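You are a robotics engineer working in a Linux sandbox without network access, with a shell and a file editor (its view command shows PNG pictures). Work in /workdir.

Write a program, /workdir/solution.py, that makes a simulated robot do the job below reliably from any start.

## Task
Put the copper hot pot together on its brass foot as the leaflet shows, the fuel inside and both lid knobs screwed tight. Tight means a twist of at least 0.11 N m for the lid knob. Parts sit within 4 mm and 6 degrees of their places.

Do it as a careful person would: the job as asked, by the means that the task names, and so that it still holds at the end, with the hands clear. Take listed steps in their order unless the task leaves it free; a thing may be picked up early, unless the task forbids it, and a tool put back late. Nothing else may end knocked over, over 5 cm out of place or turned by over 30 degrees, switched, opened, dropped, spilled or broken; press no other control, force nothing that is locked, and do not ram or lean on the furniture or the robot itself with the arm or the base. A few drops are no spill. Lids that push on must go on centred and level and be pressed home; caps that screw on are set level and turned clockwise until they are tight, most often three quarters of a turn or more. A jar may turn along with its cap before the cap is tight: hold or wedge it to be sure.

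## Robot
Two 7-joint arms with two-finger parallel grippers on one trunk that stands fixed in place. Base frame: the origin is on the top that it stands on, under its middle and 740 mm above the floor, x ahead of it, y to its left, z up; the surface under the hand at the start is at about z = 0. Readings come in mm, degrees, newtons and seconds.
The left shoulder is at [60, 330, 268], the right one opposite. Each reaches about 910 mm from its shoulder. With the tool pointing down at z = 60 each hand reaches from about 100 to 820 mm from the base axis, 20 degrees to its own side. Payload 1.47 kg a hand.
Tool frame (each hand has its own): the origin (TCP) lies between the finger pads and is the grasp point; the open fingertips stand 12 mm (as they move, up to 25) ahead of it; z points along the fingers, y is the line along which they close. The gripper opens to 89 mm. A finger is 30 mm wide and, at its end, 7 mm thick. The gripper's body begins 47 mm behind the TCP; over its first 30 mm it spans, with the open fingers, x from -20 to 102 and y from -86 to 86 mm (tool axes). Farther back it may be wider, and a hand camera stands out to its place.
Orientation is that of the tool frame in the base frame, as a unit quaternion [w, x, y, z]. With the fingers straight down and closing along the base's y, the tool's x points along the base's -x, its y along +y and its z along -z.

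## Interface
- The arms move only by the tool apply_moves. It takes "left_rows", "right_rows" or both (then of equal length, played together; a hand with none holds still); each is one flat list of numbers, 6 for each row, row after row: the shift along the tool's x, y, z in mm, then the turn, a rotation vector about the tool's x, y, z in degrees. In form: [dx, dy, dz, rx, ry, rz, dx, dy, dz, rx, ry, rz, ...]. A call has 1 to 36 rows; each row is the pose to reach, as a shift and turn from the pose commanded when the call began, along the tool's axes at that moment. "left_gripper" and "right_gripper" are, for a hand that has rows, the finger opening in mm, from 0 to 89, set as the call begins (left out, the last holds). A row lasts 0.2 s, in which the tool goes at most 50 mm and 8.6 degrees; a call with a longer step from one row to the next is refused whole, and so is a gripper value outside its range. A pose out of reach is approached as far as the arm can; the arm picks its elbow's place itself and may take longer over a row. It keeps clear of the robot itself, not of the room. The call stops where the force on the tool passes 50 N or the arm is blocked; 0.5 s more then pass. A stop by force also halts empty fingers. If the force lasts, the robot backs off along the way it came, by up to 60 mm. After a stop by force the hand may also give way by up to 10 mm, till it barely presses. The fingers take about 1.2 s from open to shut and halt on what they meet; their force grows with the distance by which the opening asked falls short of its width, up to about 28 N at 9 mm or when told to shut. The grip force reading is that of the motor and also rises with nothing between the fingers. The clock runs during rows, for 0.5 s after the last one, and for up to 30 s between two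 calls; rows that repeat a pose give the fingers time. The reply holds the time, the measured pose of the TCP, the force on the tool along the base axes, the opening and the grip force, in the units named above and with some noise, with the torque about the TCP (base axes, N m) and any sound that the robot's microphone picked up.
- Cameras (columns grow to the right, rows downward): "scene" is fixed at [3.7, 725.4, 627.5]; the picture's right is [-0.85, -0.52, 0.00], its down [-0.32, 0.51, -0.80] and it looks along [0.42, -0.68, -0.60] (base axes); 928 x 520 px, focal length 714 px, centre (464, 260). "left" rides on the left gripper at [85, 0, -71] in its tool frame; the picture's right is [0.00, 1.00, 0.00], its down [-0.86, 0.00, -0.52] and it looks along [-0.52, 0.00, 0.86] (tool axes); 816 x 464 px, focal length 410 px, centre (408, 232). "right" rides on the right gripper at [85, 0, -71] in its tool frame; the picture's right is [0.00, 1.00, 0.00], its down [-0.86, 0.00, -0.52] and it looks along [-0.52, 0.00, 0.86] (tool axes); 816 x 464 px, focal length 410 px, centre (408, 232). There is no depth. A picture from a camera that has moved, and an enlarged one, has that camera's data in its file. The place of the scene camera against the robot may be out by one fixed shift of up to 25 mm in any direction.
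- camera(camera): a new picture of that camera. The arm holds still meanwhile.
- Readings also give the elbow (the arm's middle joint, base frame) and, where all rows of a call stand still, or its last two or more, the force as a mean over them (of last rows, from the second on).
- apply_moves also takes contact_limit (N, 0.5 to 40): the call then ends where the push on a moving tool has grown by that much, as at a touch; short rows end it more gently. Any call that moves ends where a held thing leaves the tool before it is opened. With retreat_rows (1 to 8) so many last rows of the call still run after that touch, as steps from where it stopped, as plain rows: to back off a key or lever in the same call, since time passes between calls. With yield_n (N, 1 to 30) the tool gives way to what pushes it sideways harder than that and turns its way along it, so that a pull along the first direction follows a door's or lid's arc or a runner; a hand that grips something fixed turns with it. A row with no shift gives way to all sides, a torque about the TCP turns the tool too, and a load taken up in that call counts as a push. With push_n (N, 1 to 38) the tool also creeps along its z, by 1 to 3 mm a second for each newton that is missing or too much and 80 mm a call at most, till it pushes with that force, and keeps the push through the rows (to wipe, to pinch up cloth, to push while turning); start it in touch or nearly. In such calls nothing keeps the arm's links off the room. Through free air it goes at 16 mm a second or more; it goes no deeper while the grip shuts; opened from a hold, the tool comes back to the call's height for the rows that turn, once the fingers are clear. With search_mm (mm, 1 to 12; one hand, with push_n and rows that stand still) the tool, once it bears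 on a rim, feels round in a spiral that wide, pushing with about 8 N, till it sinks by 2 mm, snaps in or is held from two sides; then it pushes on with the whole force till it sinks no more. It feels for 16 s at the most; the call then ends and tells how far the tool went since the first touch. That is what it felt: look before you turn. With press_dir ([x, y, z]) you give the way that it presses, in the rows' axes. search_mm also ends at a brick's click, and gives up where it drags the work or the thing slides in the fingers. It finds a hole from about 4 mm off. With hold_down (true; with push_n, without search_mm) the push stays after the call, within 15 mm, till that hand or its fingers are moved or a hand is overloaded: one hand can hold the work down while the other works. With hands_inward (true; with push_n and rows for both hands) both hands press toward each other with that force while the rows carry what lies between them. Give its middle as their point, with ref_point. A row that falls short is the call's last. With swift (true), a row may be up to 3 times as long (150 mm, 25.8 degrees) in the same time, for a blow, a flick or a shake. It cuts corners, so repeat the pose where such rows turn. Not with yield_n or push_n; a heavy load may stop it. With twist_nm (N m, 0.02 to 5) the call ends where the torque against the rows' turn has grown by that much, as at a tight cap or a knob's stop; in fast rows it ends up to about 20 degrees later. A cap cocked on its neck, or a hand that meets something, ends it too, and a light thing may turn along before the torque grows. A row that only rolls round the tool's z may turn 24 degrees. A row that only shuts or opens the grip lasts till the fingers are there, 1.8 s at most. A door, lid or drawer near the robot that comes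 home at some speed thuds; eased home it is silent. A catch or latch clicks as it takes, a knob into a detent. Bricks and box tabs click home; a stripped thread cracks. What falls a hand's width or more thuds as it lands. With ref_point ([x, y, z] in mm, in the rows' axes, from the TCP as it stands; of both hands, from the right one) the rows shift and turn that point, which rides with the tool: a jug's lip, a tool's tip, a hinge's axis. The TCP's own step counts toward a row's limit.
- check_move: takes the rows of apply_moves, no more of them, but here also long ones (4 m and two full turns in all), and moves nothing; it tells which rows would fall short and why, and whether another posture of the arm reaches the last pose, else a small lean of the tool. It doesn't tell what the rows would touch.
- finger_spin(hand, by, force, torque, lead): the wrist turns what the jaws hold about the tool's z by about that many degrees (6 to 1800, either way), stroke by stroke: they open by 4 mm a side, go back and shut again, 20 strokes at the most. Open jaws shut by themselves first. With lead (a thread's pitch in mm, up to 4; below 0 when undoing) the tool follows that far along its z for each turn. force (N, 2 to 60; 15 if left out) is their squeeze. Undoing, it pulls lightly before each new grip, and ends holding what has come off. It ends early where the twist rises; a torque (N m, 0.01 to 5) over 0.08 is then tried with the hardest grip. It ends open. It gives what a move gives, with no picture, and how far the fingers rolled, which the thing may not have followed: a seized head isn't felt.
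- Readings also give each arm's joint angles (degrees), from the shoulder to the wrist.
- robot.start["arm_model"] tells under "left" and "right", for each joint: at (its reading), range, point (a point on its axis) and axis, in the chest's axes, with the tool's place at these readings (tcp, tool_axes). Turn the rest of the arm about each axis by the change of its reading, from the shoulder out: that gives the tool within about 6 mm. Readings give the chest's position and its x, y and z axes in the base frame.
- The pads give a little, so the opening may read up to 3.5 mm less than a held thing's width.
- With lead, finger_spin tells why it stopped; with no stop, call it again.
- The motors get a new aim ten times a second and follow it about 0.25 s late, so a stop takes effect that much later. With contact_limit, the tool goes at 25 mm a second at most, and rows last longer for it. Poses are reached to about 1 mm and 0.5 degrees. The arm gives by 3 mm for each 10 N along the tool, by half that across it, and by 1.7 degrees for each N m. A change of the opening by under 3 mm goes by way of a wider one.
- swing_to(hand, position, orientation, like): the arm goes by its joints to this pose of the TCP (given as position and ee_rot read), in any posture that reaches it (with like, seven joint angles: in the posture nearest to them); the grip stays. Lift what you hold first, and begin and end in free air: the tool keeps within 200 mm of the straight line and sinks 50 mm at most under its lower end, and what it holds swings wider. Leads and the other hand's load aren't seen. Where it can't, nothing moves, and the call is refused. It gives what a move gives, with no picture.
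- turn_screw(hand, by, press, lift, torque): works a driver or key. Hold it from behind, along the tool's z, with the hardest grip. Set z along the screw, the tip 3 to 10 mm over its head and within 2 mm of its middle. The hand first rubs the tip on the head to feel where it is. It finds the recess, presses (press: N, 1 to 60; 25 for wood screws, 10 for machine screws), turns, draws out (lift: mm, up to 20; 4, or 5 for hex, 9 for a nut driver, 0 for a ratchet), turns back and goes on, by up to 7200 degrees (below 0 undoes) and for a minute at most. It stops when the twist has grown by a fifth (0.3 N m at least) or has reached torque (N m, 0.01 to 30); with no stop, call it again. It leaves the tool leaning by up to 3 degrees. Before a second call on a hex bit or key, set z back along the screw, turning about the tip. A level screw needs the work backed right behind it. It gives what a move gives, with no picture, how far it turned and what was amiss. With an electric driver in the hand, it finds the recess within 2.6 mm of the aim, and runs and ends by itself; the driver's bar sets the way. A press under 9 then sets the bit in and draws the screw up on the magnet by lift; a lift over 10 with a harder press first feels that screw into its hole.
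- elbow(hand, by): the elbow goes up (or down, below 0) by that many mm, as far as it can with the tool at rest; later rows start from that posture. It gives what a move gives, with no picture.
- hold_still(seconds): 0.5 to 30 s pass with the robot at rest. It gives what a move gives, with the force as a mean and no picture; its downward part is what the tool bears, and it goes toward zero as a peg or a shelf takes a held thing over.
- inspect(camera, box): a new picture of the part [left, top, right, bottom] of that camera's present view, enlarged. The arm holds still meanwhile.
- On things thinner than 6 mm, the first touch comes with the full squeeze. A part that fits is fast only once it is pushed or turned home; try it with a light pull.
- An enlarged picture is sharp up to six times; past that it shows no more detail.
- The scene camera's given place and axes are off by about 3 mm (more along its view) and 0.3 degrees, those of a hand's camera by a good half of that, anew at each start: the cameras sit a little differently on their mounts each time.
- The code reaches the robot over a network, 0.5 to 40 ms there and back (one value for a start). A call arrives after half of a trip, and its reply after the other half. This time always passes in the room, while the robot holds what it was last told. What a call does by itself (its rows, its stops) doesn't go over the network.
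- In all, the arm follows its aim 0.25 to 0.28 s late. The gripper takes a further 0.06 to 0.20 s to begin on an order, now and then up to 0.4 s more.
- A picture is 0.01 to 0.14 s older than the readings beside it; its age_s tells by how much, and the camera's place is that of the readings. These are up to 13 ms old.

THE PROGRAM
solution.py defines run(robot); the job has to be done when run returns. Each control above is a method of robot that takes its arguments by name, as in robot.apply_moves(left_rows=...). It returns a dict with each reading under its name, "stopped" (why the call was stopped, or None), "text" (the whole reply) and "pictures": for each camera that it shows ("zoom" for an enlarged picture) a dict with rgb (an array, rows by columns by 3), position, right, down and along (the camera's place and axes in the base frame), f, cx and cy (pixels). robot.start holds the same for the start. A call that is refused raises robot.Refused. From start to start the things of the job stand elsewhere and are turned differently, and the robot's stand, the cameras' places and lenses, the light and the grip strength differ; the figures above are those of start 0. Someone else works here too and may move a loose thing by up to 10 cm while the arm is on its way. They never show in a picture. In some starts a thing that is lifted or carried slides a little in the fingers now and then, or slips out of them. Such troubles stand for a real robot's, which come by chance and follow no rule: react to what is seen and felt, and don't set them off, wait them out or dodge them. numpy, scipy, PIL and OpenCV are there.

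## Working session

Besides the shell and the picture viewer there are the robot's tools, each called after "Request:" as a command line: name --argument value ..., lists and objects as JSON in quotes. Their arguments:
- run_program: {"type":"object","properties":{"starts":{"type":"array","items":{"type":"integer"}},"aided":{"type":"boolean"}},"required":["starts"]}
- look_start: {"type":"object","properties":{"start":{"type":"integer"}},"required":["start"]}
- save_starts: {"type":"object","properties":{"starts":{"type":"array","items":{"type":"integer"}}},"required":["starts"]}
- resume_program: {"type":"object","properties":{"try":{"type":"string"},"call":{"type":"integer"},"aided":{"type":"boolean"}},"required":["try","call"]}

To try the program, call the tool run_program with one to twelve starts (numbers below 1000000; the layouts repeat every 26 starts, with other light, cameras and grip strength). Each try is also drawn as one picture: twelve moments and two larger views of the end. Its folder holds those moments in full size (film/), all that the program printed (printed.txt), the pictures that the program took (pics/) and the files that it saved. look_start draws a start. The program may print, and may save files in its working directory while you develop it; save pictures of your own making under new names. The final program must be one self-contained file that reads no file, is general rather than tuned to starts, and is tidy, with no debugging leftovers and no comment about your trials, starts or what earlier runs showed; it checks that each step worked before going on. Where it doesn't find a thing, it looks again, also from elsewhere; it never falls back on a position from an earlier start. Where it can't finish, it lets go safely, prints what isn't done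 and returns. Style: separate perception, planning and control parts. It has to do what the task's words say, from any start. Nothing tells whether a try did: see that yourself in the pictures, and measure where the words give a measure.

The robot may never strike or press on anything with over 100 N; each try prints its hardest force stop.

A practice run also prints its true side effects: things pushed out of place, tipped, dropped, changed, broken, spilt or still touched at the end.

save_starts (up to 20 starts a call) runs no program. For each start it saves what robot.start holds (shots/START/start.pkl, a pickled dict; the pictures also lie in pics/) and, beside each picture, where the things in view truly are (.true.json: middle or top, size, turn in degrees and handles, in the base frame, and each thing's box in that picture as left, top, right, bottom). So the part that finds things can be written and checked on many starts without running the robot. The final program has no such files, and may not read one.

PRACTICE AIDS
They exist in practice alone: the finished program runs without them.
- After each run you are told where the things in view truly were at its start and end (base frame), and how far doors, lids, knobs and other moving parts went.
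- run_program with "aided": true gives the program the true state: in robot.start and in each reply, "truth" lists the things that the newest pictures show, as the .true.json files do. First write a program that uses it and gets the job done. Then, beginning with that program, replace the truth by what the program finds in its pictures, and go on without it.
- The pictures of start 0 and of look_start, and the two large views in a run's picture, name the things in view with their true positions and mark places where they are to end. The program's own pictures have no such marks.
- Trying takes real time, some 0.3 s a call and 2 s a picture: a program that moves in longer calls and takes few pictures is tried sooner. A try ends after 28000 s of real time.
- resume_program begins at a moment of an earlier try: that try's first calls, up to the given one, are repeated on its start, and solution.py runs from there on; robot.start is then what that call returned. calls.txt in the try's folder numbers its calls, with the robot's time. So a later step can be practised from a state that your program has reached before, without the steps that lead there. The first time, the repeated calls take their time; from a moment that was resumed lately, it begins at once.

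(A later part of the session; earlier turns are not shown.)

```bash
cd /workdir && diff -ru src_v7 src | head -400
```

```text
diff -ru src_v7/10_parts.py src/10_parts.py
--- src_v7/10_parts.py	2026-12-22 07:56:45.774810816 +0000
+++ src/10_parts.py	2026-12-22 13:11:38.769661307 +0000
@@ -165,6 +165,11 @@
         return float(self.pose(self.shape.skin)[:, 2].max())
 
     @property
+    def crown(self):
+        """A ring of points just over it."""
+        return self.middle * (1, 1, 0) + circle(self.shape.radius, self.top + 1, 6)
+
+    @property
     def on_its_feet(self):
         """Whether it stands upright on the table."""
         return self.pose.tilt < 4 and self.pose.p[2] < 3
diff -ru src_v7/30_find.py src/30_find.py
--- src_v7/30_find.py	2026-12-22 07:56:45.774729985 +0000
+++ src/30_find.py	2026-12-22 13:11:38.769365589 +0000
@@ -6,9 +6,9 @@
 
 
 def likeness(view, shape, places, known):
-    """How well each place shows the part's colour, and no known body, with bare mat all round it."""
+    """How well each place shows the part's colour, and no known body, with mat all round it; and how bare it is."""
     radius, height = shape.patch
-    result = np.zeros(len(places))
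+    result = np.zeros((2, len(places)))
     middles = places + height * UP
     pixels = view.project(middles)
     near = ((pixels > 0) & (pixels < view.size)).all(1) & (np.linalg.norm(middles - view.camera.p, axis=1) < 850)
@@ -19,7 +19,7 @@
     alike = np.exp(-0.5 * (((colour - shape.tint) / shape.sheen) ** 2).sum(1))
     covered = (inside - sample(np.maximum(view.mat, view.silhouettes(known, 0)), pixels)).mean(1)
     around = sample(view.mat, view.project(places + circle(shape.radius + 9, height, 12))).mean(1)
-    result[near] = alike * covered * around
+    result[:, near] = alike * covered * around, sample(view.mat, pixels).mean(1)
     return result
 
 
@@ -29,8 +29,8 @@
     places = grid(*(np.arange(low, high, step) for low, high in zip(TABLE_LOW, TABLE_HIGH)), [0])
     for body in (*known, *tried):
         places = places[level_distance(places, body.pose.p) > 0.7 * (body.shape.radius + shape.radius)]
-    scores = np.array([likeness(view, shape, places, known) for view in views])
-    merits = np.sort(scores, 0)[-2:].sum(0)
+    scores, bare = np.stack([likeness(view, shape, places, known) for view in views], 1)
+    merits = np.sort(scores, 0)[-2:].sum(0) * (1 - 0.7 * np.sort(bare, 0)[-2:].min(0))
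     search = 0.25 * shape.radius + 6
     shifts = grid(span(search, 1.5), span(search, 1.5), [0])
     candidates = []
diff -ru src_v7/40_plan.py src/40_plan.py
--- src_v7/40_plan.py	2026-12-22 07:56:45.774707542 +0000
+++ src/40_plan.py	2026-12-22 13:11:38.770063101 +0000
@@ -58,6 +58,7 @@
 CLEARANCE = 16.0                            # of the hand and its load over what they pass
 APPROACH = 90.0                             # the last, straight part of the way to a fallen part
 TRUNK_ZONE = 260.0                          # nearer than this, the trunk is in the way of a leaning hand
+SHOULDER_BULGE = 37.0                       # how far a shoulder stands out over its column
 WRIST_BACK, WRIST_INWARD = 247.0, 76.0      # from the TCP to the wrist's middle
 LEANS = grid(np.arange(-50, 40, 5), (0, -35, 35))       # leans and rolls that the hand can take at the table
 
@@ -148,8 +149,9 @@
     def near(self, body):
         return self.around(body.middle, body)
 
-    def hides(self, point, eye):
-        return any(hidden_by_body(point[None], eye, body)[0] for body in self.around(point))
+    def hides(self, points, eye):
+        """The share of the points that is hidden from the eye."""
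+        return np.any([hidden_by_body(points, eye, body) for body in self.around(points.mean(0))], 0).mean()
 
     def knobs(self):
         return [body for body in self.built if body.shape is KNOB]
@@ -197,8 +199,9 @@
     stretch = np.hypot(np.hypot(x, y) - WRIST_INWARD, z)
     twist = abs(wrap(90 + np.degrees(np.arctan2(axes[..., 1, 1], axes[..., 0, 1]) - np.arctan2(y, x))))
     points = places[..., None, :] + hand_points(40) @ np.swapaxes(axes, -1, -2)
-    own, other = (level_distance(points, shoulder * (1, side, 1)).min(-1) for side in (1, -1))
-    crowding = ramp(own, 120, 70) + ramp(other, 140, 95)
+    own, other = (level_distance(points, shoulder * (1, side, 1)) for side in (1, -1))
+    other = other - SHOULDER_BULGE * (points[..., 2] > shoulder[2] / 2)
+    crowding = ramp(own.min(-1), 120, 70) + ramp(other.min(-1), 130, 95)
     return ramp(stretch, 560, 650) + ramp(stretch, 165, 134) + ramp(twist, 120, 172) + crowding
 
 
@@ -298,6 +301,21 @@
     return line_path(start, raised[0]) + raised[1:] + line_path(raised[-1], goal)
 
 
+def ways_up(start, room, points, bodies):
+    """Ways to raise the hand, safest first: straight, or after a step aside or a turn."""
+    steps = [0 * UP, *(length * way for length in (10, 30) for way in heading(YAWS[::3]))]
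+    options = []
+    for rise, step, angle in product((0, 30), steps, (0, -25, 25)):
+        lifted = start.shifted(rise * UP)
+        aside = lifted.turned(turn(angle * UP), lifted.p).shifted(step)
+        path = line_path(start, lifted, 15) + line_path(lifted, aside, 5, 5)
+        path += line_path(aside, aside.shifted((60 - rise) * UP), 15)
+        risk = max(scraping(pose(points), bodies) + room.risk(pose(points), ()) for pose in path)
+        options.append((risk + 0.01 * (np.linalg.norm(step) + abs(angle)), path))
+    least = min(cost for cost, _ in options)
+    return [path for cost, path in sorted(options, key=lambda option: option[0]) if cost < least + 0.5]
+
+
 def low_routes(shoulder, start, goal, wrist, room, points, bodies):
     """Ways for a load, best first: round things rather than over them, so that it has not far to fall."""
     arc = [start, *arc_path(shoulder, start, goal, wrist, 12.0, 4.0)]
diff -ru src_v7/45_choose.py src/45_choose.py
--- src_v7/45_choose.py	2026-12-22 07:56:45.774933093 +0000
+++ src/45_choose.py	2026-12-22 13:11:38.770387391 +0000
@@ -52,15 +52,15 @@
         wrist = wrap(tool_yaw(pose) - azimuth(pose.p - arm.shoulder))
         return self.cost(arm, pose, MAX_OPENING, self.scene.others()) + 0.002 * abs(wrist - arm.wrist)
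 
-    def views(self, arm, poses, point, wish):
+    def views(self, arm, poses, points, wish):
         """(arm, pose) pairs, best first: the poses, or ones farther back, turned aside or for the other arm."""
         options = []
         for pose, back, aside in product(poses, (0, 110, 220), (0, -55, 55)):
             camera = pose @ CAMERA_MOUNT
             view = pose.turned(turn(aside * UP), camera.p).shifted(-back * camera.axis)
             cost = wish(tool_yaw(pose)) + back / 150 + abs(aside) / 60
-            if point is not None:
-                cost += self.scene.hides(point, view(CAMERA_MOUNT.p))
+            if points is not None:
+                cost += self.scene.hides(points, view(CAMERA_MOUNT.p))
             for each in self.arms:
                 change = 0 if each is arm else 1.3 if each.calibrated else 3
                 options.append((cost + self.view_cost(each, view) + change, each, view))
@@ -91,11 +91,11 @@
 
     def picks(self, arm, body, lean):
         """(yaw, cost) of the grasps round an upright part that have room."""
-        opening, others = GRIPS[body.shape].open, self.scene.others(body)
+        opening, others, crown = GRIPS[body.shape].open, self.scene.others(body), body.crown
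         for yaw in YAWS:
             grasp = grasp_pose(body.shape, body.pose, yaw, lean)
             if self.scene.room.risk(grasp(hand_points(opening)), others) < 0.6:
-                looking = self.view_cost(arm, close_view(body, yaw))
+                looking = self.view_cost(arm, close_view(body, yaw)) + 3 * self.scene.hides(crown, grasp(CAMERA_MOUNT.p))
                 yield yaw, self.cost(arm, grasp, opening, others) + 0.5 * looking + 0.03 * abs(lean) + 0.3 * arm.parked
 
     def transfers(self, step, body, wanted_yaw=None):
diff -ru src_v7/50_arm.py src/50_arm.py
--- src_v7/50_arm.py	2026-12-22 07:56:45.774686796 +0000
+++ src/50_arm.py	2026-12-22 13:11:38.771081901 +0000
@@ -120,6 +120,10 @@
         self.call("swing_to", hand=self.name, position=goal.p.tolist(), orientation=[w, x, y, z], like=like)
         self.aim, self.at_rest = self.tool, False
 
+    def raise_elbow(self):
+        self.call("elbow", hand=self.name, by=100)
+        self.at_rest = False
+
     def line(self, goal, step=25.0, **options):
         self.move(line_path(self.aim, goal, step), **options)
 
diff -ru src_v7/60_task.py src/60_task.py
--- src_v7/60_task.py	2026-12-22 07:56:45.774746046 +0000
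+++ src/60_task.py	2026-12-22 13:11:38.770816426 +0000
@@ -5,6 +5,7 @@
 SEEN = 0.6                  # least support of a fit that is believed
 FOUND = 0.48                # the same for a part in any pose, whose outline has fainter edges
 SURE = 0.75                 # least support that rules out a part lying askew
+ALOFT = 280.0               # a hand that is higher than this is clear of the work
 
 
 class Worker:
@@ -33,9 +34,25 @@
         with suppress(OutOfReach):
             self.travel(arm, goal)
         if arm.is_contorted or np.linalg.norm(arm.tool.p - goal.p) > 10:
+            self.lift_clear(arm)
             arm.unwind(goal)
         arm.parked = True
 
+    def lift_clear(self, arm):
+        """Work the hand upward where the robot's own body or the arm's limits bar the straight way."""
+        def first_way():
+            ways = ways_up(arm.aim, self.scene.room, hand_points(round(arm.opening), True), self.scene.around(arm.aim.p))
+            return next(filter(arm.can_follow, ways), None)
+
+        while arm.aim.p[2] < ALOFT:
+            way = first_way()
+            if not way:
+                arm.raise_elbow()
+                way = first_way()
+            if not way:
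+                raise GraveSetback("the hand cannot be lifted clear")
+            arm.move(way)
+
     def is_loaded(self, arm):
         return self.load is not None and self.load.arm is arm
 
@@ -49,10 +66,10 @@
     def travel(self, arm, goal):
         arm.move(self.way(arm, goal), None if self.is_loaded(arm) else MAX_OPENING)
 
-    def go_to_view(self, arm, poses, point=None, wish=lambda yaw: 0.0):
-        """Look from about one of the poses; wish is a further cost of their yaws. Returns the arm that went."""
+    def go_to_view(self, arm, poses, points=None, wish=lambda yaw: 0.0):
+        """Get the points in sight from about one of the poses; wish is a cost of their yaws. Returns the arm used."""
         checks = Counter()
-        for each, pose in self.planner.views(arm, poses, point, wish):
+        for each, pose in self.planner.views(arm, poses, points, wish):
             checks[each] += 1
             if checks[each] <= 16:
                 self.use(each)
@@ -63,11 +80,11 @@
 
     def go_near(self, arm, body, side=None, period=360):
         """Go to a close view of the body, from that side if it can be done. Returns the arm that went."""
-        point = body.middle + body.shape.size * UP if body.on_its_feet else None
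+        crown = body.crown if body.on_its_feet else None
         if side is None:
-            return self.go_to_view(arm, [close_view(body, yaw) for yaw in YAWS], point)
+            return self.go_to_view(arm, [close_view(body, yaw) for yaw in YAWS], crown)
         poses = [close_view(body, side + by) for by in YAWS]
-        return self.go_to_view(arm, poses, point, lambda yaw: 0.02 * abs(wrap(yaw - side, period)))
+        return self.go_to_view(arm, poses, crown, lambda yaw: 0.02 * abs(wrap(yaw - side, period)))
 
     def views_round(self, point, distance, radius, apart):
         """Views of a place, each from a new side, for as long as an arm gets to one."""
@@ -77,7 +94,7 @@
         arm, sides, failures = self.planner.best_arm(point), [], 0
         while failures < 2:
             try:
-                arm = self.go_to_view(arm, [viewpoint(point, distance, yaw) for yaw in YAWS], point, crowding)
+                arm = self.go_to_view(arm, [viewpoint(point, distance, yaw) for yaw in YAWS], point[None], crowding)
             except OutOfReach:
                 failures += 1
                 self.use(None)
@@ -353,7 +370,7 @@
         elif self.load:
             self.lost, self.load = self.load.arm.passed * (1, 1, 0), None
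         for arm in self.arms:
-            if not arm.parked and arm.aim.p[2] < 280:
+            if not arm.parked and arm.aim.p[2] < ALOFT:
                 if arm.opening < 75 and arm.reading("finger_force") > 5:
                     arm.set_fingers(arm.opening + 14)
                 arm.follow(line_path(arm.aim, arm.aim.shifted(60 * UP), 15))
diff -ru src_v7/70_job.py src/70_job.py
--- src_v7/70_job.py	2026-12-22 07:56:45.774515441 +0000
+++ src/70_job.py	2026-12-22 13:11:38.771311199 +0000
@@ -42,10 +42,10 @@
 
     def fetch(self, step):
         """The step's part and how to take it; without a transfer if it is on its seat already."""
-        doubted = []            # places where it seemed to stand, but did not
+        doubted = None          # where it last seemed to stand, but did not
         for _ in range(8):
             body = self.locate(step)
-            if body.on_its_feet and all(level_distance(body.pose.p, place) > 8 for place in doubted[-1:]):
+            if body.on_its_feet and (doubted is None or level_distance(body.pose.p, doubted) > 8):
                 if self.disturbed:
                     self.audit()
                 transfer, planned_for = self.plan(step, body, False), body.pose.p
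@@ -53,7 +53,7 @@
                 self.calibrate(arm)
                 if not self.examine(arm, body, transfer and transfer.yaw):
                     print(f"The {step.shape.name} is not where it was.")
-                    doubted.append(body.pose.p)
+                    doubted = body.pose.p
                     self.lose(body)
                     continue
                 if step.shape in RODS or level_distance(planned_for, body.pose.p) > 12:
@@ -64,6 +64,7 @@
             elif self.is_in_place(step, body):
                 return body, None
             self.rescue(body)
+            doubted = None
         raise Setback(f"the {step.shape.name} cannot be taken")
 
     # ---- seating a part --------------------------------------------------------------
@@ -225,15 +226,17 @@
         def left_to_turn():
             return wrap(tool_yaw(arm.tool) - first + sweep)
 
-        for turned in np.arange(0, 2 * THREAD, sweep):
+        turned = 0.0
+        while turned < 2 * THREAD:
             stopped = arm.follow(turning(sweep, 7.5 if turned + sweep < THREAD else 3), push_n=2, twist_nm=0.07)
-            while stopped and load.is_held and left_to_turn() > -3:
+            while stopped not in (None, FELL_SHORT) and load.is_held and left_to_turn() > -3:
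                 twist = arm.twist()
                 if twist >= TIGHT:
                     print(f"The knob is tight at {twist:.2f} N m.")
                     arm.follow(turning(-3.3, 1))        # ease off, as the twist has pushed the lid off centre
                     return True
-                arm.follow(turning(np.clip((TIGHT + 0.02 - twist) / 0.015, 2, 5), 2.5))
+                stopped = arm.follow(turning(np.clip((TIGHT + 0.02 - twist) / 0.015, 2, 5), 2.5)) or stopped
+            turned += max(sweep - left_to_turn(), 20)
             arm.set_fingers(GRIPS[KNOB].width + 8)
             regrip = grasp_pose(KNOB, upright(place - 1.5 * UP), first)
             arm.move(line_path(arm.aim, regrip, turn_step=16), swift=True)
```

```bash
cd /workdir && sed -n 1,90p src/30_find.py; cat v/cands4.py v/cands2.py v/cands3.py; cat dev/p3039.py; cat dev/ed.py
```

```text
# ======================================================================================
# Perception: finding parts on the table
# ======================================================================================

TABLE_LOW, TABLE_HIGH = np.array([-40.0, -860.0]), np.array([720.0, 860.0])


def likeness(view, shape, places, known):
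    """How well each place shows the part's colour, and no known body, with mat all round it; and how bare it is."""
    radius, height = shape.patch
    result = np.zeros((2, len(places)))
    middles = places + height * UP
    pixels = view.project(middles)
    near = ((pixels > 0) & (pixels < view.size)).all(1) & (np.linalg.norm(middles - view.camera.p, axis=1) < 850)
    places = places[near, None]
    pixels = view.project(places + circle(radius, height, 10))
    inside = ((pixels > 0) & (pixels < view.size)).all(2)
    colour = sample(view.tint, pixels).sum(1) / np.maximum(inside.sum(1), 1)[:, None]
    alike = np.exp(-0.5 * (((colour - shape.tint) / shape.sheen) ** 2).sum(1))
    covered = (inside - sample(np.maximum(view.mat, view.silhouettes(known, 0)), pixels)).mean(1)
    around = sample(view.mat, view.project(places + circle(shape.radius + 9, height, 12))).mean(1)
    result[:, near] = alike * covered * around, sample(view.mat, pixels).mean(1)
    return result


def find_candidates(views, shape, known=(), tried=(), count=5):
    """Where the part may stand, apart from known bodies and tried places: (merit, pose), the likeliest first."""
    step = min(shape.radius / 3, 7)
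    places = grid(*(np.arange(low, high, step) for low, high in zip(TABLE_LOW, TABLE_HIGH)), [0])
    for body in (*known, *tried):
        places = places[level_distance(places, body.pose.p) > 0.7 * (body.shape.radius + shape.radius)]
    scores, bare = np.stack([likeness(view, shape, places, known) for view in views], 1)
    merits = np.sort(scores, 0)[-2:].sum(0) * (1 - 0.7 * np.sort(bare, 0)[-2:].min(0))
    search = 0.25 * shape.radius + 6
    shifts = grid(span(search, 1.5), span(search, 1.5), [0])
    candidates = []
    for _ in range(count):
        best = merits.argmax()
        if merits[best] < 0.1:
            break
        found = [found for index in np.argsort(-scores[:, best])[:2] if scores[index, best] > 0.03
                 for found in best_shifts(views[index], shape, upright(places[best]), (), shifts, 1.5)]
        if found:
            candidates.append((merits[best] * max(edges for edges, _ in found), found[0][1]))
        merits[np.linalg.norm(places - places[best], axis=1) < 1.2 * shape.radius + 8] = 0
    return sorted(candidates, key=lambda candidate: -candidate[0])


import sys; sys.path.insert(0,'/workdir/v')
from tints import *
def one(run):
    V=survey(run)
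    if len(V)<6: return run,None
    return run,{('A',sh.name):[(m,p.p) for m,p in find_candidates(V,sh)] for sh in SH}
if __name__=='__main__':
    with Pool(2) as p: R=p.map(one,runs(),1)
    pickle.dump(R,open('/workdir/v/cands.pkl','wb'))
import sys; sys.path.insert(0,'/workdir/v')
from tints import *
np.set_printoptions(precision=2)
R=[(r,o) for r,o in pickle.load(open('v/cands.pkl','rb')) if o]
for sh in SH:
    for k in 'ABC':
        if (k,sh.name) not in R[0][1]: continue
        tm,fm,worst=[],[],[]
        for run,o in R:
            T=[p for n,p in truth(int(run.split('start')[1])) if n==sh.name]
            if not T: continue
            C=o[k,sh.name]
            for t in T:
                tm.append(max([m for m,p in C if level_distance(p,t)<20],default=0)); worst.append(run)
                fm.append(max([m for m,p in C if min(level_distance(p,t) for t in T)>=20],default=0))
        tm,fm=np.array(tm),np.array(fm); i=np.argsort(tm-fm)[:3]
        print(sh.name,k,len(tm),'true low',np.sort(tm)[:4],'false hi',np.sort(fm)[-3:],'worst',[(worst[j][4:],round(tm[j],2),round(fm[j],2)) for j in i])
import sys; sys.path.insert(0,'/workdir/v')
from tints import *
np.set_printoptions(precision=0)
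R=[(r,o) for r,o in pickle.load(open('v/cands.pkl','rb')) if o]
for K in 'A':
    bad=0
    for run,o in R:
        T=truth(int(run.split('start')[1]))
        wanted=[FOOT]+[s.shape for s in STEPS]; loose=[]
        found=[(m,Body(sh,upright(p))) for sh in SH for m,p in o[K if sh in (FOOT,DAMPER) else 'A',sh.name]]
        for m,b in sorted(found,key=lambda e:-e[0]):
            if m>0.2 and b.shape in wanted and not any(b.overlaps(x) for x in loose):
                wanted.remove(b.shape); loose.append(b)
                if min([level_distance(b.pose.p,p) for n,p in T if n==b.shape.name],default=0)>20: print(K,run,'wrong',b.shape.name,b.pose.p); bad+=1
        if wanted: print(K,run,'missing',[w.name for w in wanted]); bad+=1
        if K=='B':
            for m,p in o['B',DAMPER.name]:
                d,n=min((level_distance(p,q),n) for n,q in T)
                if m>0.42 and n!=DAMPER.name: print('  false damper',run,round(m,2),p,n,round(d))
    print(K,'bad',bad)


def run(robot):
    np.set_printoptions(precision=1,suppress=True,linewidth=200)
    job=Assembly(robot); arm,left=job.arms; r=arm.readings
    job.scene.room.heights=job.scene.room.heights*0+100
    left.parked=False; job.use(arm)
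    def show(t,s=None):
        extra=[l for l in r['text'].split('\n') if not l.startswith(('time','left','right','chest'))]
        print(t,arm.tool.p,f"yaw {tool_yaw(arm.tool):.0f}",np.array(arm.reading('joint angles')).astype(int),f"t {r['time']:.1f}",s,' '.join(extra)[:260])
    def home():
        arm.unwind(Pose([400,-150,300],tool_down(60)))
        job.travel(arm,Pose([135,108,152],tool_down(191))); arm.set_fingers(25); show('home')
    def turnby(a,n): return arm.follow([arm.aim.turned(turn(a*s*UP),arm.aim.p) for s in np.arange(1,n+1)/n])
    for trial in range(2):
        home()
        for i in range(25):
            s=turnby(-80,11) or turnby(80,11) if trial==0 else (turnby(-60,8) if i==0 else None)
            s=s or arm.follow([arm.aim.shifted(np.array([-4.,0,0]))])
            if s or 'reach' in r['text'] or 'short' in r['text']: break
        show(f'step {i}',s)
        for k in range(3): show('turn-5',turnby(-5,2))
        show('turn+30',turnby(30,4))
        show('up',arm.follow(line_path(arm.aim,arm.aim.shifted(60*UP),15)))
        print(arm.call('check_move',**arm.rows([arm.aim.shifted(60*UP)]))['text'][:300])
        for by in (-30,30):
            try: arm.call('elbow',hand='right',by=by); show(f'elbow {by}'); print(arm.reading('elbow'))
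            except Setback as e: print(e)
        show('+x',arm.follow(line_path(arm.aim,arm.aim.shifted(np.array([30.,0,60])),15)))
        show('up',arm.follow(line_path(arm.aim,arm.aim.shifted(100*UP),15)))
    print({k:np.array(v).tolist() for k,v in robot.start['arm_model']['right'].items() if k=='range'})
def edit(path,*pairs):
    path='/workdir/'+path; s=open(path).read()
    for a,b in zip(pairs[::2],pairs[1::2]):
        assert s.count(a)==1,(s.count(a),a[:80])
        s=s.replace(a,b)
    open(path,'w').write(s)
def between(path,start,end,new):
    path='/workdir/'+path; s=open(path).read(); i=s.index(start); j=s.index(end,i) if end else len(s)
    open(path,'w').write(s[:i]+new+s[j:])
```

```bash
cd /workdir && cat src/60_task.py
```

```text
# ======================================================================================
# Control: getting about, looking and handling
# ======================================================================================

SEEN = 0.6                  # least support of a fit that is believed
FOUND = 0.48                # the same for a part in any pose, whose outline has fainter edges
SURE = 0.75                 # least support that rules out a part lying askew
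ALOFT = 280.0               # a hand that is higher than this is clear of the work


class Worker:
    """Both arms, of which one works while the other is parked."""

    def __init__(self, robot):
        readings = dict(robot.start)
        self.arms = [Arm(robot, name, readings) for name in ("right", "left")]
        self.scene = Scene()
        self.planner = Planner(self.scene, self.arms)
        self.load = None
        self.lost = None        # where the part that is wanted was last seen, if it is missing
        self.tried = []         # where it has been looked for in vain

    # ---- getting about ---------------------------------------------------------------

    def use(self, arm):
        for other in self.arms:
            if other is not arm and not other.parked:
                self.park(other)

    def park(self, arm):
        bearing = 60 * arm.side
        place = arm.shoulder + 330 * heading(bearing)
        goal = Pose([*place[:2], 330], tool_down(bearing + np.clip(arm.wrist, -100, 100)))
        with suppress(OutOfReach):
            self.travel(arm, goal)
        if arm.is_contorted or np.linalg.norm(arm.tool.p - goal.p) > 10:
            self.lift_clear(arm)
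            arm.unwind(goal)
        arm.parked = True

    def lift_clear(self, arm):
        """Work the hand upward where the robot's own body or the arm's limits bar the straight way."""
        def first_way():
            ways = ways_up(arm.aim, self.scene.room, hand_points(round(arm.opening), True), self.scene.around(arm.aim.p))
            return next(filter(arm.can_follow, ways), None)

        while arm.aim.p[2] < ALOFT:
            way = first_way()
            if not way:
                arm.raise_elbow()
                way = first_way()
            if not way:
                raise GraveSetback("the hand cannot be lifted clear")
            arm.move(way)

    def is_loaded(self, arm):
        return self.load is not None and self.load.arm is arm

    def way(self, arm, goal):
        """A path to the goal that keeps clear of everything; a low one for a load, if the arm can follow it."""
        points = self.load.points if self.is_loaded(arm) else hand_points(MAX_OPENING)
        trip = (arm.shoulder, arm.aim, goal, arm.wrist, self.scene.room, points, self.scene.others())
        low = low_routes(*trip) if self.is_loaded(arm) else ()
        return next(filter(arm.can_follow, low), None) or route(*trip)

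    def travel(self, arm, goal):
        arm.move(self.way(arm, goal), None if self.is_loaded(arm) else MAX_OPENING)

    def go_to_view(self, arm, poses, points=None, wish=lambda yaw: 0.0):
        """Get the points in sight from about one of the poses; wish is a cost of their yaws. Returns the arm used."""
        checks = Counter()
        for each, pose in self.planner.views(arm, poses, points, wish):
            checks[each] += 1
            if checks[each] <= 16:
                self.use(each)
                if each.can_follow(self.way(each, pose)):
                    self.travel(each, pose)
                    return each
        raise OutOfReach("no place to look from is in reach")

    def go_near(self, arm, body, side=None, period=360):
        """Go to a close view of the body, from that side if it can be done. Returns the arm that went."""
        crown = body.crown if body.on_its_feet else None
        if side is None:
            return self.go_to_view(arm, [close_view(body, yaw) for yaw in YAWS], crown)
        poses = [close_view(body, side + by) for by in YAWS]
        return self.go_to_view(arm, poses, crown, lambda yaw: 0.02 * abs(wrap(yaw - side, period)))

    def views_round(self, point, distance, radius, apart):
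        """Views of a place, each from a new side, for as long as an arm gets to one."""
        def crowding(side):
            return sum(ramp(abs(wrap(side - earlier)), apart, 0.5 * apart) for earlier in sides)

        arm, sides, failures = self.planner.best_arm(point), [], 0
        while failures < 2:
            try:
                arm = self.go_to_view(arm, [viewpoint(point, distance, yaw) for yaw in YAWS], point[None], crowding)
            except OutOfReach:
                failures += 1
                self.use(None)
            else:
                view = arm.look(point, radius)
                sides.append(view.side(point))
                yield view

    # ---- finding things --------------------------------------------------------------

    def survey(self, radius=350.0, shift=0.0):
        """Wide pictures of the whole table, taken by each arm as it swings outward."""
        views = []
        for arm in self.arms:
            self.use(arm)
            for bearing in (np.arange(-30, 100, 40) + shift) * arm.side:
                place = arm.shoulder + radius * heading(bearing)
                self.travel(arm, Pose([*place[:2], 400], tool_down(bearing + 90 * arm.side)))
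                views.append(arm.look())
        return views

    def map_room(self, views):
        bases = [Body(ARM_BASE, upright([*arm.shoulder[:2], 0])) for arm in self.arms]
        for view in views:
            self.scene.room.carve(view, self.scene.others() + bases)

    def take_stock(self):
        """Find all the parts, the surest first so that no place is given to two of them."""
        views, loose = self.survey(), self.scene.loose
        wanted = [FOOT] + [step.shape for step in STEPS]
        found = [(merit, Body(shape, pose))
                 for shape in dict.fromkeys(wanted) for merit, pose in find_candidates(views, shape)]
        for merit, body in sorted(found, key=lambda entry: -entry[0]):
            if merit > 0.2 and body.shape in wanted and not any(body.overlaps(other) for other in loose):
                wanted.remove(body.shape)
                loose.append(body)
        self.map_room(views)

    def calibrate(self, arm):
        """Find the camera's true pose on the hand from three views of a wide part, if one is in reach."""
        self.use(arm)
        for body, poses in [] if arm.calibrated else self.planner.calibrations(arm)[:6]:
            if all(arm.can_reach([pose]) for pose in poses):
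                break
        else:
            return
        views, fits, near = [], [], self.scene.near(body)
        for pose in poses:
            self.travel(arm, pose)
            views.append(arm.look_at(body, 20))
            fits.append(fit_standing(views[-1], body.shape, body.pose, near, search=20))
            if fits[-1].support < SEEN:
                self.forget(body)
                raise Setback(f"the {body.shape.name} is not where it was")
        mount, place, spread = fit_mount(views, body, [fit.pose for fit in fits], near, arm.mount)
        if spread > 0.3:
            raise Setback("the views for the camera's place do not agree")
        arm.mount, arm.calibrated = mount, True
        body.pose = Pose(place, body.pose.R)

    def forget(self, body):
        if body in self.scene.loose:
            self.scene.loose.remove(body)

    def lose(self, body):
        self.forget(body)
        self.lost = body.middle * (1, 1, not body.on_its_feet)

    def examine(self, arm, body, side=None):
        """Look closely at a part that should stand on the table; True if it does."""
        arm = self.go_near(arm, body, side)
        guess = upright(body.pose.p, body.pose.yaw)
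        fit = fit_standing(arm.look_at(body, 25), body.shape, guess, self.scene.near(body), search=20)
        if fit.support < SURE:
            return False
        body.pose = fit.pose
        if body.shape in RODS:
            self.measure_yaw(arm, body, arm.look_at(body, 25))
        return True

    def look_closely(self, shape, place, reach):
        """The part, if it stands or lies within reach of the place."""
        standing, others = Body(shape, upright([*place[:2], 0])), self.scene.around(place)
        round_it = self.views_round(place, 240 + shape.size, reach + shape.size, 70)
        views = list(islice(round_it, 1))
        if views and not any(standing.overlaps(other) for other in others):
            fit = fit_standing(views[0], shape, standing.pose, others, search=reach)
            if fit.support >= SURE:
                return Body(shape, fit.pose)
        views += islice(round_it, 2)
        fit = fit_fallen(views, shape, place, reach, others)
        return Body(shape, fit.pose) if fit.support >= FOUND else None

    def look_over(self, shape, body):
        """Where the part may have landed on or against the body."""
        others = self.scene.around(body.middle)
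        top = max(other.top for other in others if level_distance(other.middle, body.middle) < 30)
        point, reach = np.array([*body.middle[:2], top / 2]), body.shape.radius + shape.size + 15
        views = list(islice(self.views_round(point, 330 + top / 2, reach + 20, 90), 4))
        fit = fit_fallen(views, shape, point, reach, others)
        return Body(shape, fit.pose).middle if fit.support >= 0.7 * FOUND else None

    def leads(self, shape, place):
        """Ever more places where a lost part may be: round where it was, on the pot, on the whole table."""
        def on_the_mat(views, count):
            for merit, pose in find_candidates(views, shape, self.scene.others(), self.tried)[:count]:
                if merit > 0.08:
                    self.tried.append(Body(shape, pose))
                    yield self.tried[-1].middle, views

        if place is not None:
            if place[2] > 0:
                yield place, []
            views = []
            for view in islice(self.views_round(place * (1, 1, 0), 420, 400, 90), 2):
                views.append(view)
                yield from on_the_mat(views, 2)
            wide = [body for body in self.scene.around(place) if body in self.scene.loose and body.shape.radius > 40]
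            for body in self.scene.built[:1] + wide:
                lead = self.look_over(shape, body)
                if lead is not None:
                    yield lead, []
        for radius, shift in ((350, 0), (430, 15), (280, -10)):
            yield from on_the_mat(self.survey(radius, shift), 3)

    def search(self, shape):
        for lead, views in self.leads(shape, self.lost):
            body = self.look_closely(shape, lead, 15 + 0.6 * shape.size)
            if body and not any(body.overlaps(other) for other in self.scene.others() if other.shape is shape):
                self.scene.loose.append(body)
                self.lost, self.tried = None, []
                self.map_room(views)
                return body
        self.tried = []
        raise GraveSetback(f"the {shape.name} is not to be found")

    def measure_yaw(self, arm, body, view):
        """Find the lid's studs or the bowl's handles: plainly in one view, or alike from two sides."""
        near, earlier = self.scene.near(body), []
        for _ in range(4):
            placed = fit_standing(view, body.shape, body.pose, near, search=3)
            fit = fit_yaw(view, Body(body.shape, placed.pose), RODS[body.shape], near)
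            side, yaw = view.side(body.pose.p), fit.pose.yaw
            askew, likely = wrap(side - yaw, 180), fit.support >= 0.4 and fit.points >= 20
            plain = fit.support >= 0.5 and (body.shape is LID or abs(askew) < 35)   # a handle must face the camera
            if likely and (plain or any(abs(wrap(yaw - y, 180)) < 2 and abs(wrap(side - s)) > 10 for s, y in earlier)):
                body.pose = fit.pose
                return
            if likely:
                earlier.append((side, yaw))
            arm = self.go_near(arm, body, yaw - np.copysign(15, askew) if likely else side + 65, 180)
            view = arm.look_at(body, 25)
        raise Setback(f"the fittings of the {body.shape.name} cannot be made out")

    # ---- taking and putting ----------------------------------------------------------

    def first_in_reach(self, body, options):
        """The first of the transfers that the arm can truly do, or None."""
        @lru_cache(None)
        def can_pick(arm, yaw, lean):
            grasp = grasp_pose(body.shape, body.pose, yaw, lean)
            return arm.can_reach([grasp.shifted(100 * UP), grasp.shifted(-2 * UP)])

        @lru_cache(None)
        def can_place(arm, target, yaw, lean, stroke):
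            ends = [grasp_pose(body.shape, upright(np.subtract(target, 3 * UP)), yaw - by, lean) for by in (0, stroke)]
            return arm.can_reach([ends[0].shifted(100 * UP), *ends])

        for option in options:
            if option.cost > options[0].cost + 4 or can_pick.cache_info().misses + can_place.cache_info().misses > 30:
                break
            self.use(option.arm)
            if can_pick(option.arm, option.yaw, option.lean) and can_place(
                    option.arm, tuple(option.target), option.final_yaw, option.lean, option.stroke):
                return option
        return None

    def grip(self, body, transfer):
        """Close the fingers on an upright part, after a last look from just above it."""
        arm, shape, grip = transfer.arm, body.shape, GRIPS[body.shape]
        above = (shape.height - grip.tips + 12) * UP
        hover = grasp_pose(shape, body.pose, transfer.yaw, transfer.lean).shifted(above)
        turned = np.linalg.norm(rotation_vector(arm.aim.R.T @ hover.R))
        if turned > 3 or level_distance(arm.aim.p, hover.p) > 90 or not body.on_its_feet:
            self.travel(arm, hover.shifted(50 * UP))
        arm.line(hover, opening=grip.open)
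        fit = fit_standing(arm.look_at(body), shape, body.pose, self.scene.near(body), search=5)
        if fit.support < SEEN:
            raise Setback(f"the {shape.name} is no longer under the hand")
        body.pose = fit.pose
        grasp = grasp_pose(shape, body.pose, transfer.yaw, transfer.lean)
        if level_distance(grasp.p, hover.p) > 2:
            arm.line(grasp.shifted(above))
        if arm.lower(grasp, gentle=0):
            raise Setback(f"the fingers met something on the way to the {shape.name}")
        arm.set_fingers(0)
        if abs(arm.opening - grip.width) > 3.5:
            raise Setback(f"the fingers closed to {arm.opening:.0f} mm on the {shape.name}")
        held = arm.tool.inverse() @ body.pose
        held.p[1] = -grip.offset        # the fingers have centred it
        return Load(arm, shape, held, arm.opening)

    def pick(self, body, transfer):
        self.load = self.grip(body, transfer)
        self.forget(body)
        transfer.arm.rise(CLEARANCE, step=8)

    def measure_load(self, load, view):
        """Find where the part now sits in the fingers."""
        load.check()
        fit = fit_held(view, load.shape, load.body.pose, swing=3)
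        if fit.support < 0.8:
            wide = fit_held(view, load.shape, load.body.pose, search=9, swing=18)
            fit = wide if wide.support > fit.support + 0.05 else fit
        if fit.support < SEEN:
            raise Setback(f"the {load.shape.name} does not sit right in the fingers")
        if load.shape is LID:
            studs = fit_yaw(view, Body(LID, fit.pose), STUD, search=15)
            fit = studs if studs.support >= 0.5 and studs.points >= 20 else fit
        load.held = view.tool.inverse() @ fit.pose

    def let_go(self, load):
        """Open the fingers and lift them clear."""
        arm, body = load.arm, load.body
        arm.set_fingers(arm.opening + 14)
        arm.rise(body.top - arm.tool(hand_points(round(load.width)))[:, 2].min() + 10, step=12)

    def release(self):
        load, self.load = self.load, None
        body = load.body
        self.scene.loose.append(body)
        self.let_go(load)
        return body

    def put_down(self):
        """Stand the part in the hand on a free place of the mat."""
        arm, goals = self.load.arm, self.planner.put_downs(self.load)
        goal = next((goal for goal in goals[:20] if arm.can_reach([goal.shifted(60 * UP), goal])), goals[0])
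        self.travel(arm, goal.shifted(CLEARANCE * UP))
        arm.lower(goal.shifted(-12 * UP), gentle=28)
        body = self.release()
        if body.pose.tilt < 25:
            body.pose = upright([*body.middle[:2], 0], body.pose.yaw)

    def rescue(self, body):
        """Take a part as it lies and put it down on a better place, more upright."""
        print(f"Moving the {body.shape.name} to a free place; it is tilted by {body.pose.tilt:.0f} degrees.")
        for option in self.planner.rescues(body):
            self.use(option.arm)
            if option.arm.can_reach([option.hover, option.grasp]):
                break
        else:
            raise GraveSetback(f"there is no way to take the {body.shape.name}")
        arm = option.arm
        self.travel(arm, option.hover)
        arm.set_fingers(option.width + 12)
        arm.follow(line_path(arm.aim, option.grasp, 5.0), contact_limit=5)
        if np.linalg.norm(arm.tool.p - option.grasp.p) < 5:
            arm.set_fingers(0)
        if abs(arm.opening - option.width) > 6 or arm.opening < 1.5:
            arm.set_fingers(option.width + 12)
            arm.line(option.hover, step=15)
            raise Setback(f"the fingers did not get round the {body.shape.name}")
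        self.load = Load(arm, body.shape, arm.tool.inverse() @ body.pose, arm.opening)
        self.forget(body)
        arm.line(arm.aim.shifted(self.planner.way_out(self.load)), step=10)
        self.put_down()

    def free_hands(self):
        """After a setback: put down what is held, note where a lost part may be, and lift the hands."""
        if self.load and self.load.is_held:
            self.put_down()
        elif self.load:
            self.lost, self.load = self.load.arm.passed * (1, 1, 0), None
        for arm in self.arms:
            if not arm.parked and arm.aim.p[2] < ALOFT:
                if arm.opening < 75 and arm.reading("finger_force") > 5:
                    arm.set_fingers(arm.opening + 14)
                arm.follow(line_path(arm.aim, arm.aim.shifted(60 * UP), 15))
```

```bash
cd /workdir && cat src/70_job.py
```

```text
# ======================================================================================
# Control: the job
# ======================================================================================

TIGHT = 0.17                # the twist that a knob is given; 0.11 is asked
ENTRY = 8.0                 # how far a knob goes over its stud before the thread takes
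THREAD = 900.0              # a knob runs freely for at least this many degrees
ATTEMPTS = 14               # at one step


class Assembly(Worker):
    def __init__(self, robot):
        super().__init__(robot)
        self.disturbed = False      # whether the pot may have been knocked since it was last checked

    # ---- fetching a part -------------------------------------------------------------

    def plan(self, step, body, yaw_known):
        if step.shape is KNOB:
            return self.first_in_reach(body, self.planner.knob_transfers(body))
        wanted_yaw = None
        if yaw_known:
            wanted_yaw = self.scene.part(BOWL).pose.yaw if step.shape is LID else self.planner.best_stud_line()
        return self.first_in_reach(body, self.planner.transfers(step, body, wanted_yaw))

    def locate(self, step):
        """The part to fit next: one that has gone astray, else the one farthest from the pot."""
        shape, foot = step.shape, self.scene.part(FOOT).pose.p
        if self.lost is not None and level_distance(self.lost, self.scene.seat(step, self.lost).p) < 25:
            self.lost = Body(shape, self.scene.seat(step, self.lost)).middle
        known = [body for body in self.scene.loose if body.shape is shape]
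        known.sort(key=lambda body: (body.on_its_feet, -level_distance(body.pose.p, foot)))
        if known and not known[0].on_its_feet:
            self.lose(known[0])
        return known[0] if known and self.lost is None else self.search(shape)

    def is_in_place(self, step, body):
        """Whether a part that was found on the pot can stay where it is."""
        if step.shape is KNOB:
            return self.scene.is_on_stud(body)
        return self.scene.is_seated(step, body) and self.sits(step, body)

    def fetch(self, step):
        """The step's part and how to take it; without a transfer if it is on its seat already."""
        doubted = None          # where it last seemed to stand, but did not
        for _ in range(8):
            body = self.locate(step)
            if body.on_its_feet and (doubted is None or level_distance(body.pose.p, doubted) > 8):
                if self.disturbed:
                    self.audit()
                transfer, planned_for = self.plan(step, body, False), body.pose.p
                arm = transfer.arm if transfer else self.planner.best_arm(body.pose.p)
                self.calibrate(arm)
                if not self.examine(arm, body, transfer and transfer.yaw):
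                    print(f"The {step.shape.name} is not where it was.")
                    doubted = body.pose.p
                    self.lose(body)
                    continue
                if step.shape in RODS or level_distance(planned_for, body.pose.p) > 12:
                    transfer = self.plan(step, body, step.shape in RODS)
                if transfer:
                    self.calibrate(transfer.arm)
                    return body, transfer
            elif self.is_in_place(step, body):
                return body, None
            self.rescue(body)
            doubted = None
        raise Setback(f"the {step.shape.name} cannot be taken")

    # ---- seating a part --------------------------------------------------------------

    def remeasure(self, view, body, load):
        """Correct the place of a part of the pot, if enough of it is in sight."""
        others = [load.body, *self.scene.near(body)]
        fit = fit_standing(view, body.shape, body.pose, others, search=3, slack=(2, 2, 0, 0, 0, 0))
        if fit.points >= 40 and fit.support >= SEEN:
            body.pose = fit.pose
        elif fit.points >= 100 and fit.support < 0.3:
            raise Setback(f"the {body.shape.name} is not where it was")

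    def seat(self, step, yaw):
        """Lower the part in the hand onto its base till it bears there."""
        load, base = self.load, self.scene.part(step.base)
        arm = load.arm
        top = max(body.top for body in self.scene.built)
        target = upright(self.scene.target(step), yaw)
        above = (top + 18 - target.p[2]) * UP
        self.travel(arm, load.tool_for(target.shifted(above)))
        for _ in range(3):
            view = arm.look_at(Body(load.shape, load.body.pose.shifted(-10 * UP)), 25)
            self.measure_load(load, view)
            self.remeasure(view, base, load)
            target = upright(self.scene.target(step), yaw)
            goal = load.tool_for(target)
            arm.line(goal.shifted(above))
            if step.shape is TABLET:        # the fingers do not fit into the cup
                fingertips = goal(hand_points(GRIPS[TABLET].width))[:, 2].min()
                arm.lower(goal.shifted(max(top + 1.5 - fingertips, 0) * UP))
                home = load.body.pose.p[2] < top - 2
            else:
                arm.lower(goal.shifted(-3.5 * UP))
                home = abs(load.body.pose.p[2] - target.p[2]) < 2.2
            load.check()
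            if home:
                return
            print(f"The {step.shape.name} stopped {load.body.pose.p[2] - target.p[2]:.1f} mm over its seat.")
            arm.line(goal.shifted(above), step=10)
        raise Setback(f"the {step.shape.name} does not go home")

    def sits(self, step, body):
        """Look at a part on the pot; True if it sits as it should."""
        arm = self.planner.best_arm(body.pose.p)
        self.calibrate(arm)
        arm = self.go_near(arm, body, tool_yaw(arm.aim))
        view, near = arm.look_at(body, 25), self.scene.near(body)
        seat = upright(self.scene.seat(step, body.pose.p).p, body.pose.yaw)
        fit = fit_standing(view, body.shape, seat, near, search=6, slack=(5, 5, 1.5, 2, 2, 0))
        if fit.support < SEEN or not self.scene.is_seated(step, Body(body.shape, fit.pose)):
            return False
        level = upright([*fit.pose.p[:2], seat.p[2]], body.pose.yaw)
        body.pose = fit_standing(view, body.shape, level, near, search=1.5, slack=(2, 2, 0, 0, 0, 0)).pose
        if step.shape in RODS:
            self.measure_yaw(arm, body, view)
        return step.shape is not LID or abs(wrap(body.pose.yaw - self.scene.part(BOWL).pose.yaw, 180)) < 3

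    def centre_tablet(self, step, tablet):
        """Slide a tablet that has dropped to one side of its cup to the middle, under the fingertips."""
        for _ in range(2):
            shift = (self.scene.seats(step)[0].p - tablet.pose.p) * (1, 1, 0)
            if np.linalg.norm(shift) < 2.8:
                return
            arm = self.planner.best_arm(tablet.pose.p)
            touch = Pose(tablet.pose.p + (TABLET.height + fingertip_reach(0)) * UP, tool_down(tool_yaw(arm.aim)))
            self.travel(arm, touch.shifted(20 * UP))
            arm.set_fingers(0)
            if arm.lower(touch.shifted(-3 * UP), gentle=8):
                arm.follow(line_path(arm.aim, arm.aim.shifted(shift), 0.7), push_n=3)
            arm.rise(25)
            if not self.sits(step, tablet):
                raise Setback("the fuel tablet does not sit right")

    def audit(self):
        """Measure the pot again after a mishap, and take off what has left its seat."""
        built = self.scene.built
        foot, arm = built[0], self.planner.best_arm(built[0].pose.p)
        self.calibrate(arm)
        poses = [viewpoint(foot.pose.p + 40 * heading(yaw), 250 + built[-1].top, yaw) for yaw in YAWS]
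        arm = self.go_to_view(arm, poses)
        view = arm.look(foot.pose.p, 170)
        for search in (8, 30, 110):
            fit = fit_standing(view, FOOT, foot.pose, self.scene.near(foot), search, slack=(5, 5, 0, 0, 0, 0))
            if fit.support >= SEEN and fit.points >= 40:
                shift = fit.pose.p - foot.pose.p
                for body in built if np.linalg.norm(shift) > 1.5 else ():
                    body.pose = body.pose.shifted(shift)
                break
        else:
            if len(built) == 1:
                built.clear()
                raise Setback("the brass foot is not where it was")
        if built[-1].shape is KNOB:
            self.knob_is_home(arm, built[-1])
        elif len(built) > 1 and not self.sits(STEPS[len(built) - 2], built[-1]):
            self.scene.loose.append(built.pop())
            raise Setback(f"the {self.scene.loose[-1].shape.name} has left its seat")
        self.disturbed = False

    # ---- the knobs -------------------------------------------------------------------

    def start_knob(self, step, transfer, yaw):
        """Push the knob in the hand over its stud, down to where the thread begins."""
        load, lid = self.load, self.scene.part(LID)
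        arm = load.arm

        def over_stud(height):
            stud = self.scene.seat(step, transfer.target).p
            return load.tool_for(upright(stud + (STUD_TIP - step.seat + height) * UP, yaw))

        def depth():
            return lid.pose.p[2] + STUD_TIP - load.body.pose.p[2]

        self.travel(arm, over_stud(13))
        self.remeasure(arm.look(), lid, load)
        for _ in range(4):
            view = arm.look(load.body.pose.p, 32)
            self.measure_load(load, view)
            stud = fit_yaw(view, lid, STUD, [load.body], search=4)
            if stud.support >= 0.5:
                lid.pose = stud.pose
            if load.body.pose.tilt > 8:
                raise Setback("the knob sits askew in the fingers")
            arm.settle(over_stud(2), load.held.p, 0.4)
            arm.follow([arm.aim] * 12, push_n=6)
            if depth() < ENTRY - 1.5 and load.is_held:
                arm.follow([arm.aim] * 6, push_n=6)
            if depth() < 3 and load.is_held:
                arm.follow([arm.aim] * 5, push_n=6, search_mm=2)
            load.check()
            if depth() >= 3 or not self.lifts_off(load, over_stud(13)):
                load.held = load.held.shifted((ENTRY - depth()) * UP)
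                return
            print("The knob has missed its stud.")
        raise Setback("the knob does not go over its stud")

    def lifts_off(self, load, goal):
        """Lift the knob off its stud; if the lid comes up with it, put both down again and return False."""
        arm, lid, down = load.arm, self.scene.part(LID), load.arm.aim
        arm.line(goal, step=5)
        others = [load.body, *self.scene.near(lid)]
        fit = fit_standing(arm.look(), LID, lid.pose, others, search=3, slack=(2, 2, 0, 0, 0, 0))
        if fit.support >= SEEN:
            lid.pose = fit.pose
        else:
            arm.lower(down)
        return fit.support >= SEEN

    def screw_knob(self, load, transfer):
        """Turn the knob clockwise, stroke by stroke, till it is tight; False if it only spins."""
        arm, place = load.arm, load.body.pose.p
        first, sweep = transfer.final_yaw, transfer.stroke

        def turning(by, step):
            count = int(np.ceil(abs(by) / step))
            return [arm.aim.turned(turn(-by * share * UP), place) for share in np.arange(1, count + 1) / count]

        def left_to_turn():
            return wrap(tool_yaw(arm.tool) - first + sweep)

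        turned = 0.0
        while turned < 2 * THREAD:
            stopped = arm.follow(turning(sweep, 7.5 if turned + sweep < THREAD else 3), push_n=2, twist_nm=0.07)
            while stopped not in (None, FELL_SHORT) and load.is_held and left_to_turn() > -3:
                twist = arm.twist()
                if twist >= TIGHT:
                    print(f"The knob is tight at {twist:.2f} N m.")
                    arm.follow(turning(-3.3, 1))        # ease off, as the twist has pushed the lid off centre
                    return True
                stopped = arm.follow(turning(np.clip((TIGHT + 0.02 - twist) / 0.015, 2, 5), 2.5)) or stopped
            turned += max(sweep - left_to_turn(), 20)
            arm.set_fingers(GRIPS[KNOB].width + 8)
            regrip = grasp_pose(KNOB, upright(place - 1.5 * UP), first)
            arm.move(line_path(arm.aim, regrip, turn_step=16), swift=True)
            arm.set_fingers(0)
            load.check()
        return False

    def measure_top(self, view):
        """Find how the lid, the chimney and the bowl's handles have moved as a knob was tightened."""
        lid, chimney, bowl = (self.scene.part(shape) for shape in (LID, CHIMNEY, BOWL))
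        for body in (lid, chimney):
            fit = fit_standing(view, body.shape, body.pose, self.scene.near(body), search=6, slack=(5, 5, 0, 0, 0, 0))
            if fit.support >= SEEN:
                body.pose = fit.pose
        bowl.pose = upright([*(lid.pose.p + chimney.pose.p)[:2] / 2, bowl.pose.p[2]], bowl.pose.yaw)
        handles = fit_yaw(view, bowl, HANDLE, self.scene.near(bowl), search=10)
        if handles.support >= 0.38 and handles.points >= 20:
            bowl.pose = handles.pose

    def knob_is_home(self, arm, knob):
        """Look at a knob that was screwed on; True if it is down on the lid."""
        lid = self.scene.part(LID)
        arm = self.go_near(arm, knob, azimuth(knob.pose.p - lid.pose.p))
        view = arm.look_at(knob, 25)
        self.measure_top(arm.look())
        fit = fit_standing(view, KNOB, knob.pose, self.scene.near(knob), search=8, slack=(5, 5, 1.5, 2, 2, 0))
        if fit.support < SEEN:
            return False
        lid.pose = upright(lid.pose.p, lid.pose.yaw + wrap(azimuth(fit.pose.p - lid.pose.p) - lid.pose.yaw, 180))
        for other in self.scene.knobs():
            other.pose = self.scene.seat(KNOB_STEP, other.pose.p)
        knob.pose = upright(fit.pose.p)
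        return self.scene.is_seated(KNOB_STEP, Body(KNOB, fit.pose))

    def fit_knob(self, step, knob, transfer):
        if transfer:
            yaw = knob.pose.yaw + transfer.final_yaw - transfer.yaw
            self.pick(knob, transfer)
            self.start_knob(step, transfer, yaw)
            load, self.load = self.load, None       # from here on it stays on its stud
            knob = load.body
            self.scene.loose.append(knob)
        else:
            seat = self.scene.seat(step, knob.middle)
            knob.pose = upright([*knob.middle[:2], seat.p[2] + 1])
            transfer = self.first_in_reach(knob, cheapest_first(
                stroke for arm in self.arms for stroke in self.planner.strokes(arm, seat)))
            if not transfer:
                raise Setback("the knob on its stud is out of reach")
            self.calibrate(transfer.arm)
            load = self.grip(knob, transfer)
        if not self.screw_knob(load, transfer):
            if self.lifts_off(load, load.arm.aim.shifted(20 * UP)):
                self.load = load
                self.forget(knob)
            raise Setback("the knob does not come tight")
        self.let_go(load)
        if not self.knob_is_home(load.arm, knob):
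            raise Setback("the knob is not down on the lid")
        return knob

    def straighten(self, body, play):
        """Tightening pushes the bowl and the lid about: take the chimney or the lid and set it in the middle."""
        foot, knobs = self.scene.part(FOOT).pose.p, self.scene.knobs()
        for _ in range(3):
            twist = wrap(self.scene.part(BOWL).pose.yaw - body.pose.yaw, 180) if body.shape is LID else 0.0
            if level_distance(body.pose.p, foot) < play and abs(twist) < 2.5:
                return
            transfer = self.first_in_reach(body, self.planner.grips_on_pot(body))
            if not transfer:
                break
            arm = transfer.arm
            self.calibrate(arm)
            load = self.grip(body, transfer)
            centred = upright([*foot[:2], body.pose.p[2]], body.pose.yaw + twist)
            arm.move(line_path(arm.aim, load.tool_for(centred), 1.0, 1.0))
            self.let_go(load)
            for moved in (*knobs, body) if body.shape is LID else (body,):
                moved.pose = centred @ body.pose.inverse() @ moved.pose
            self.knob_is_home(arm, min(knobs, key=lambda knob: level_distance(knob.pose.p, arm.tool(CAMERA_MOUNT.p))))
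        print(f"The {body.shape.name} stays {level_distance(body.pose.p, foot):.1f} mm off the foot's axis.")

    # ---- the steps -------------------------------------------------------------------

    def find_foot(self):
        feet = [body for body in self.scene.loose if body.shape is FOOT]
        foot = feet[0] if feet else self.search(FOOT)
        arm = self.planner.best_arm(foot.pose.p, *[body.pose.p for body in self.scene.loose if body.shape is CUP])
        self.calibrate(arm)
        found = self.examine(arm, foot)
        self.forget(foot)
        if not found:
            raise Setback("the brass foot is not where it was")
        foot.pose = upright([*foot.pose.p[:2], 0])
        self.scene.built.append(foot)

    def fit(self, step):
        body, transfer = self.fetch(step)
        if step.shape is KNOB:
            body = self.fit_knob(step, body, transfer)
        elif transfer:
            yaw = body.pose.yaw + transfer.final_yaw - transfer.yaw
            self.pick(body, transfer)
            self.seat(step, yaw)
            body = self.release()
            if not self.sits(step, body):
                raise Setback(f"the {step.shape.name} does not sit right")
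        if step.shape is TABLET:
            self.centre_tablet(step, body)
        self.forget(body)
        self.scene.built.append(body)
        print(f"The {step.shape.name} is fitted.")

    def carry_on(self):
        """Go on from wherever the job stands."""
        built = self.scene.built
        if not self.scene.others():
            self.take_stock()
            for arm in self.arms[::-1]:
                self.calibrate(arm)
        if not built:
            self.find_foot()
        while len(built) <= len(STEPS):
            step = STEPS[len(built) - 1]
            if step.shape is DAMPER:
                self.straighten(self.scene.part(CHIMNEY), 2.6)
                self.straighten(self.scene.part(LID), 2.3)
            self.fit(step)
            self.planner.unrest = 0.0

    def build(self):
        """Work till the pot is together; a setback is passed on once a step has used up its attempts."""
        used, setback = Counter(), None
        while True:
            try:
                if setback:
                    self.free_hands()
                if isinstance(setback, OutOfReach):
                    self.use(None)
                return self.carry_on()
            except Setback as trouble:
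                setback, stage = trouble, len(self.scene.built)
                used[stage] += setback.attempts
                if used[stage] >= ATTEMPTS:
                    raise
                print(f"Setback: {setback}.")
                self.planner.unrest = min(0.1 * (used[stage] - 1), 0.8)
                self.disturbed = stage > 0

    def withdraw(self):
        """Put down whatever is still held and take both hands away."""
        for _ in range(3):
            try:
                self.free_hands()
                self.use(None)
                return
            except Setback as setback:
                print(f"Setback: {setback}.")


def run(robot):
    job = Assembly(robot)
    try:
        job.build()
        outcome = "The hot pot is together."
    except Exception as reason:
        left = ", ".join(step.shape.name for step in STEPS[max(len(job.scene.built) - 1, 0):])
        outcome = f"Not done: {left}. Given up because {reason}."
    job.withdraw()
    print(outcome)
```

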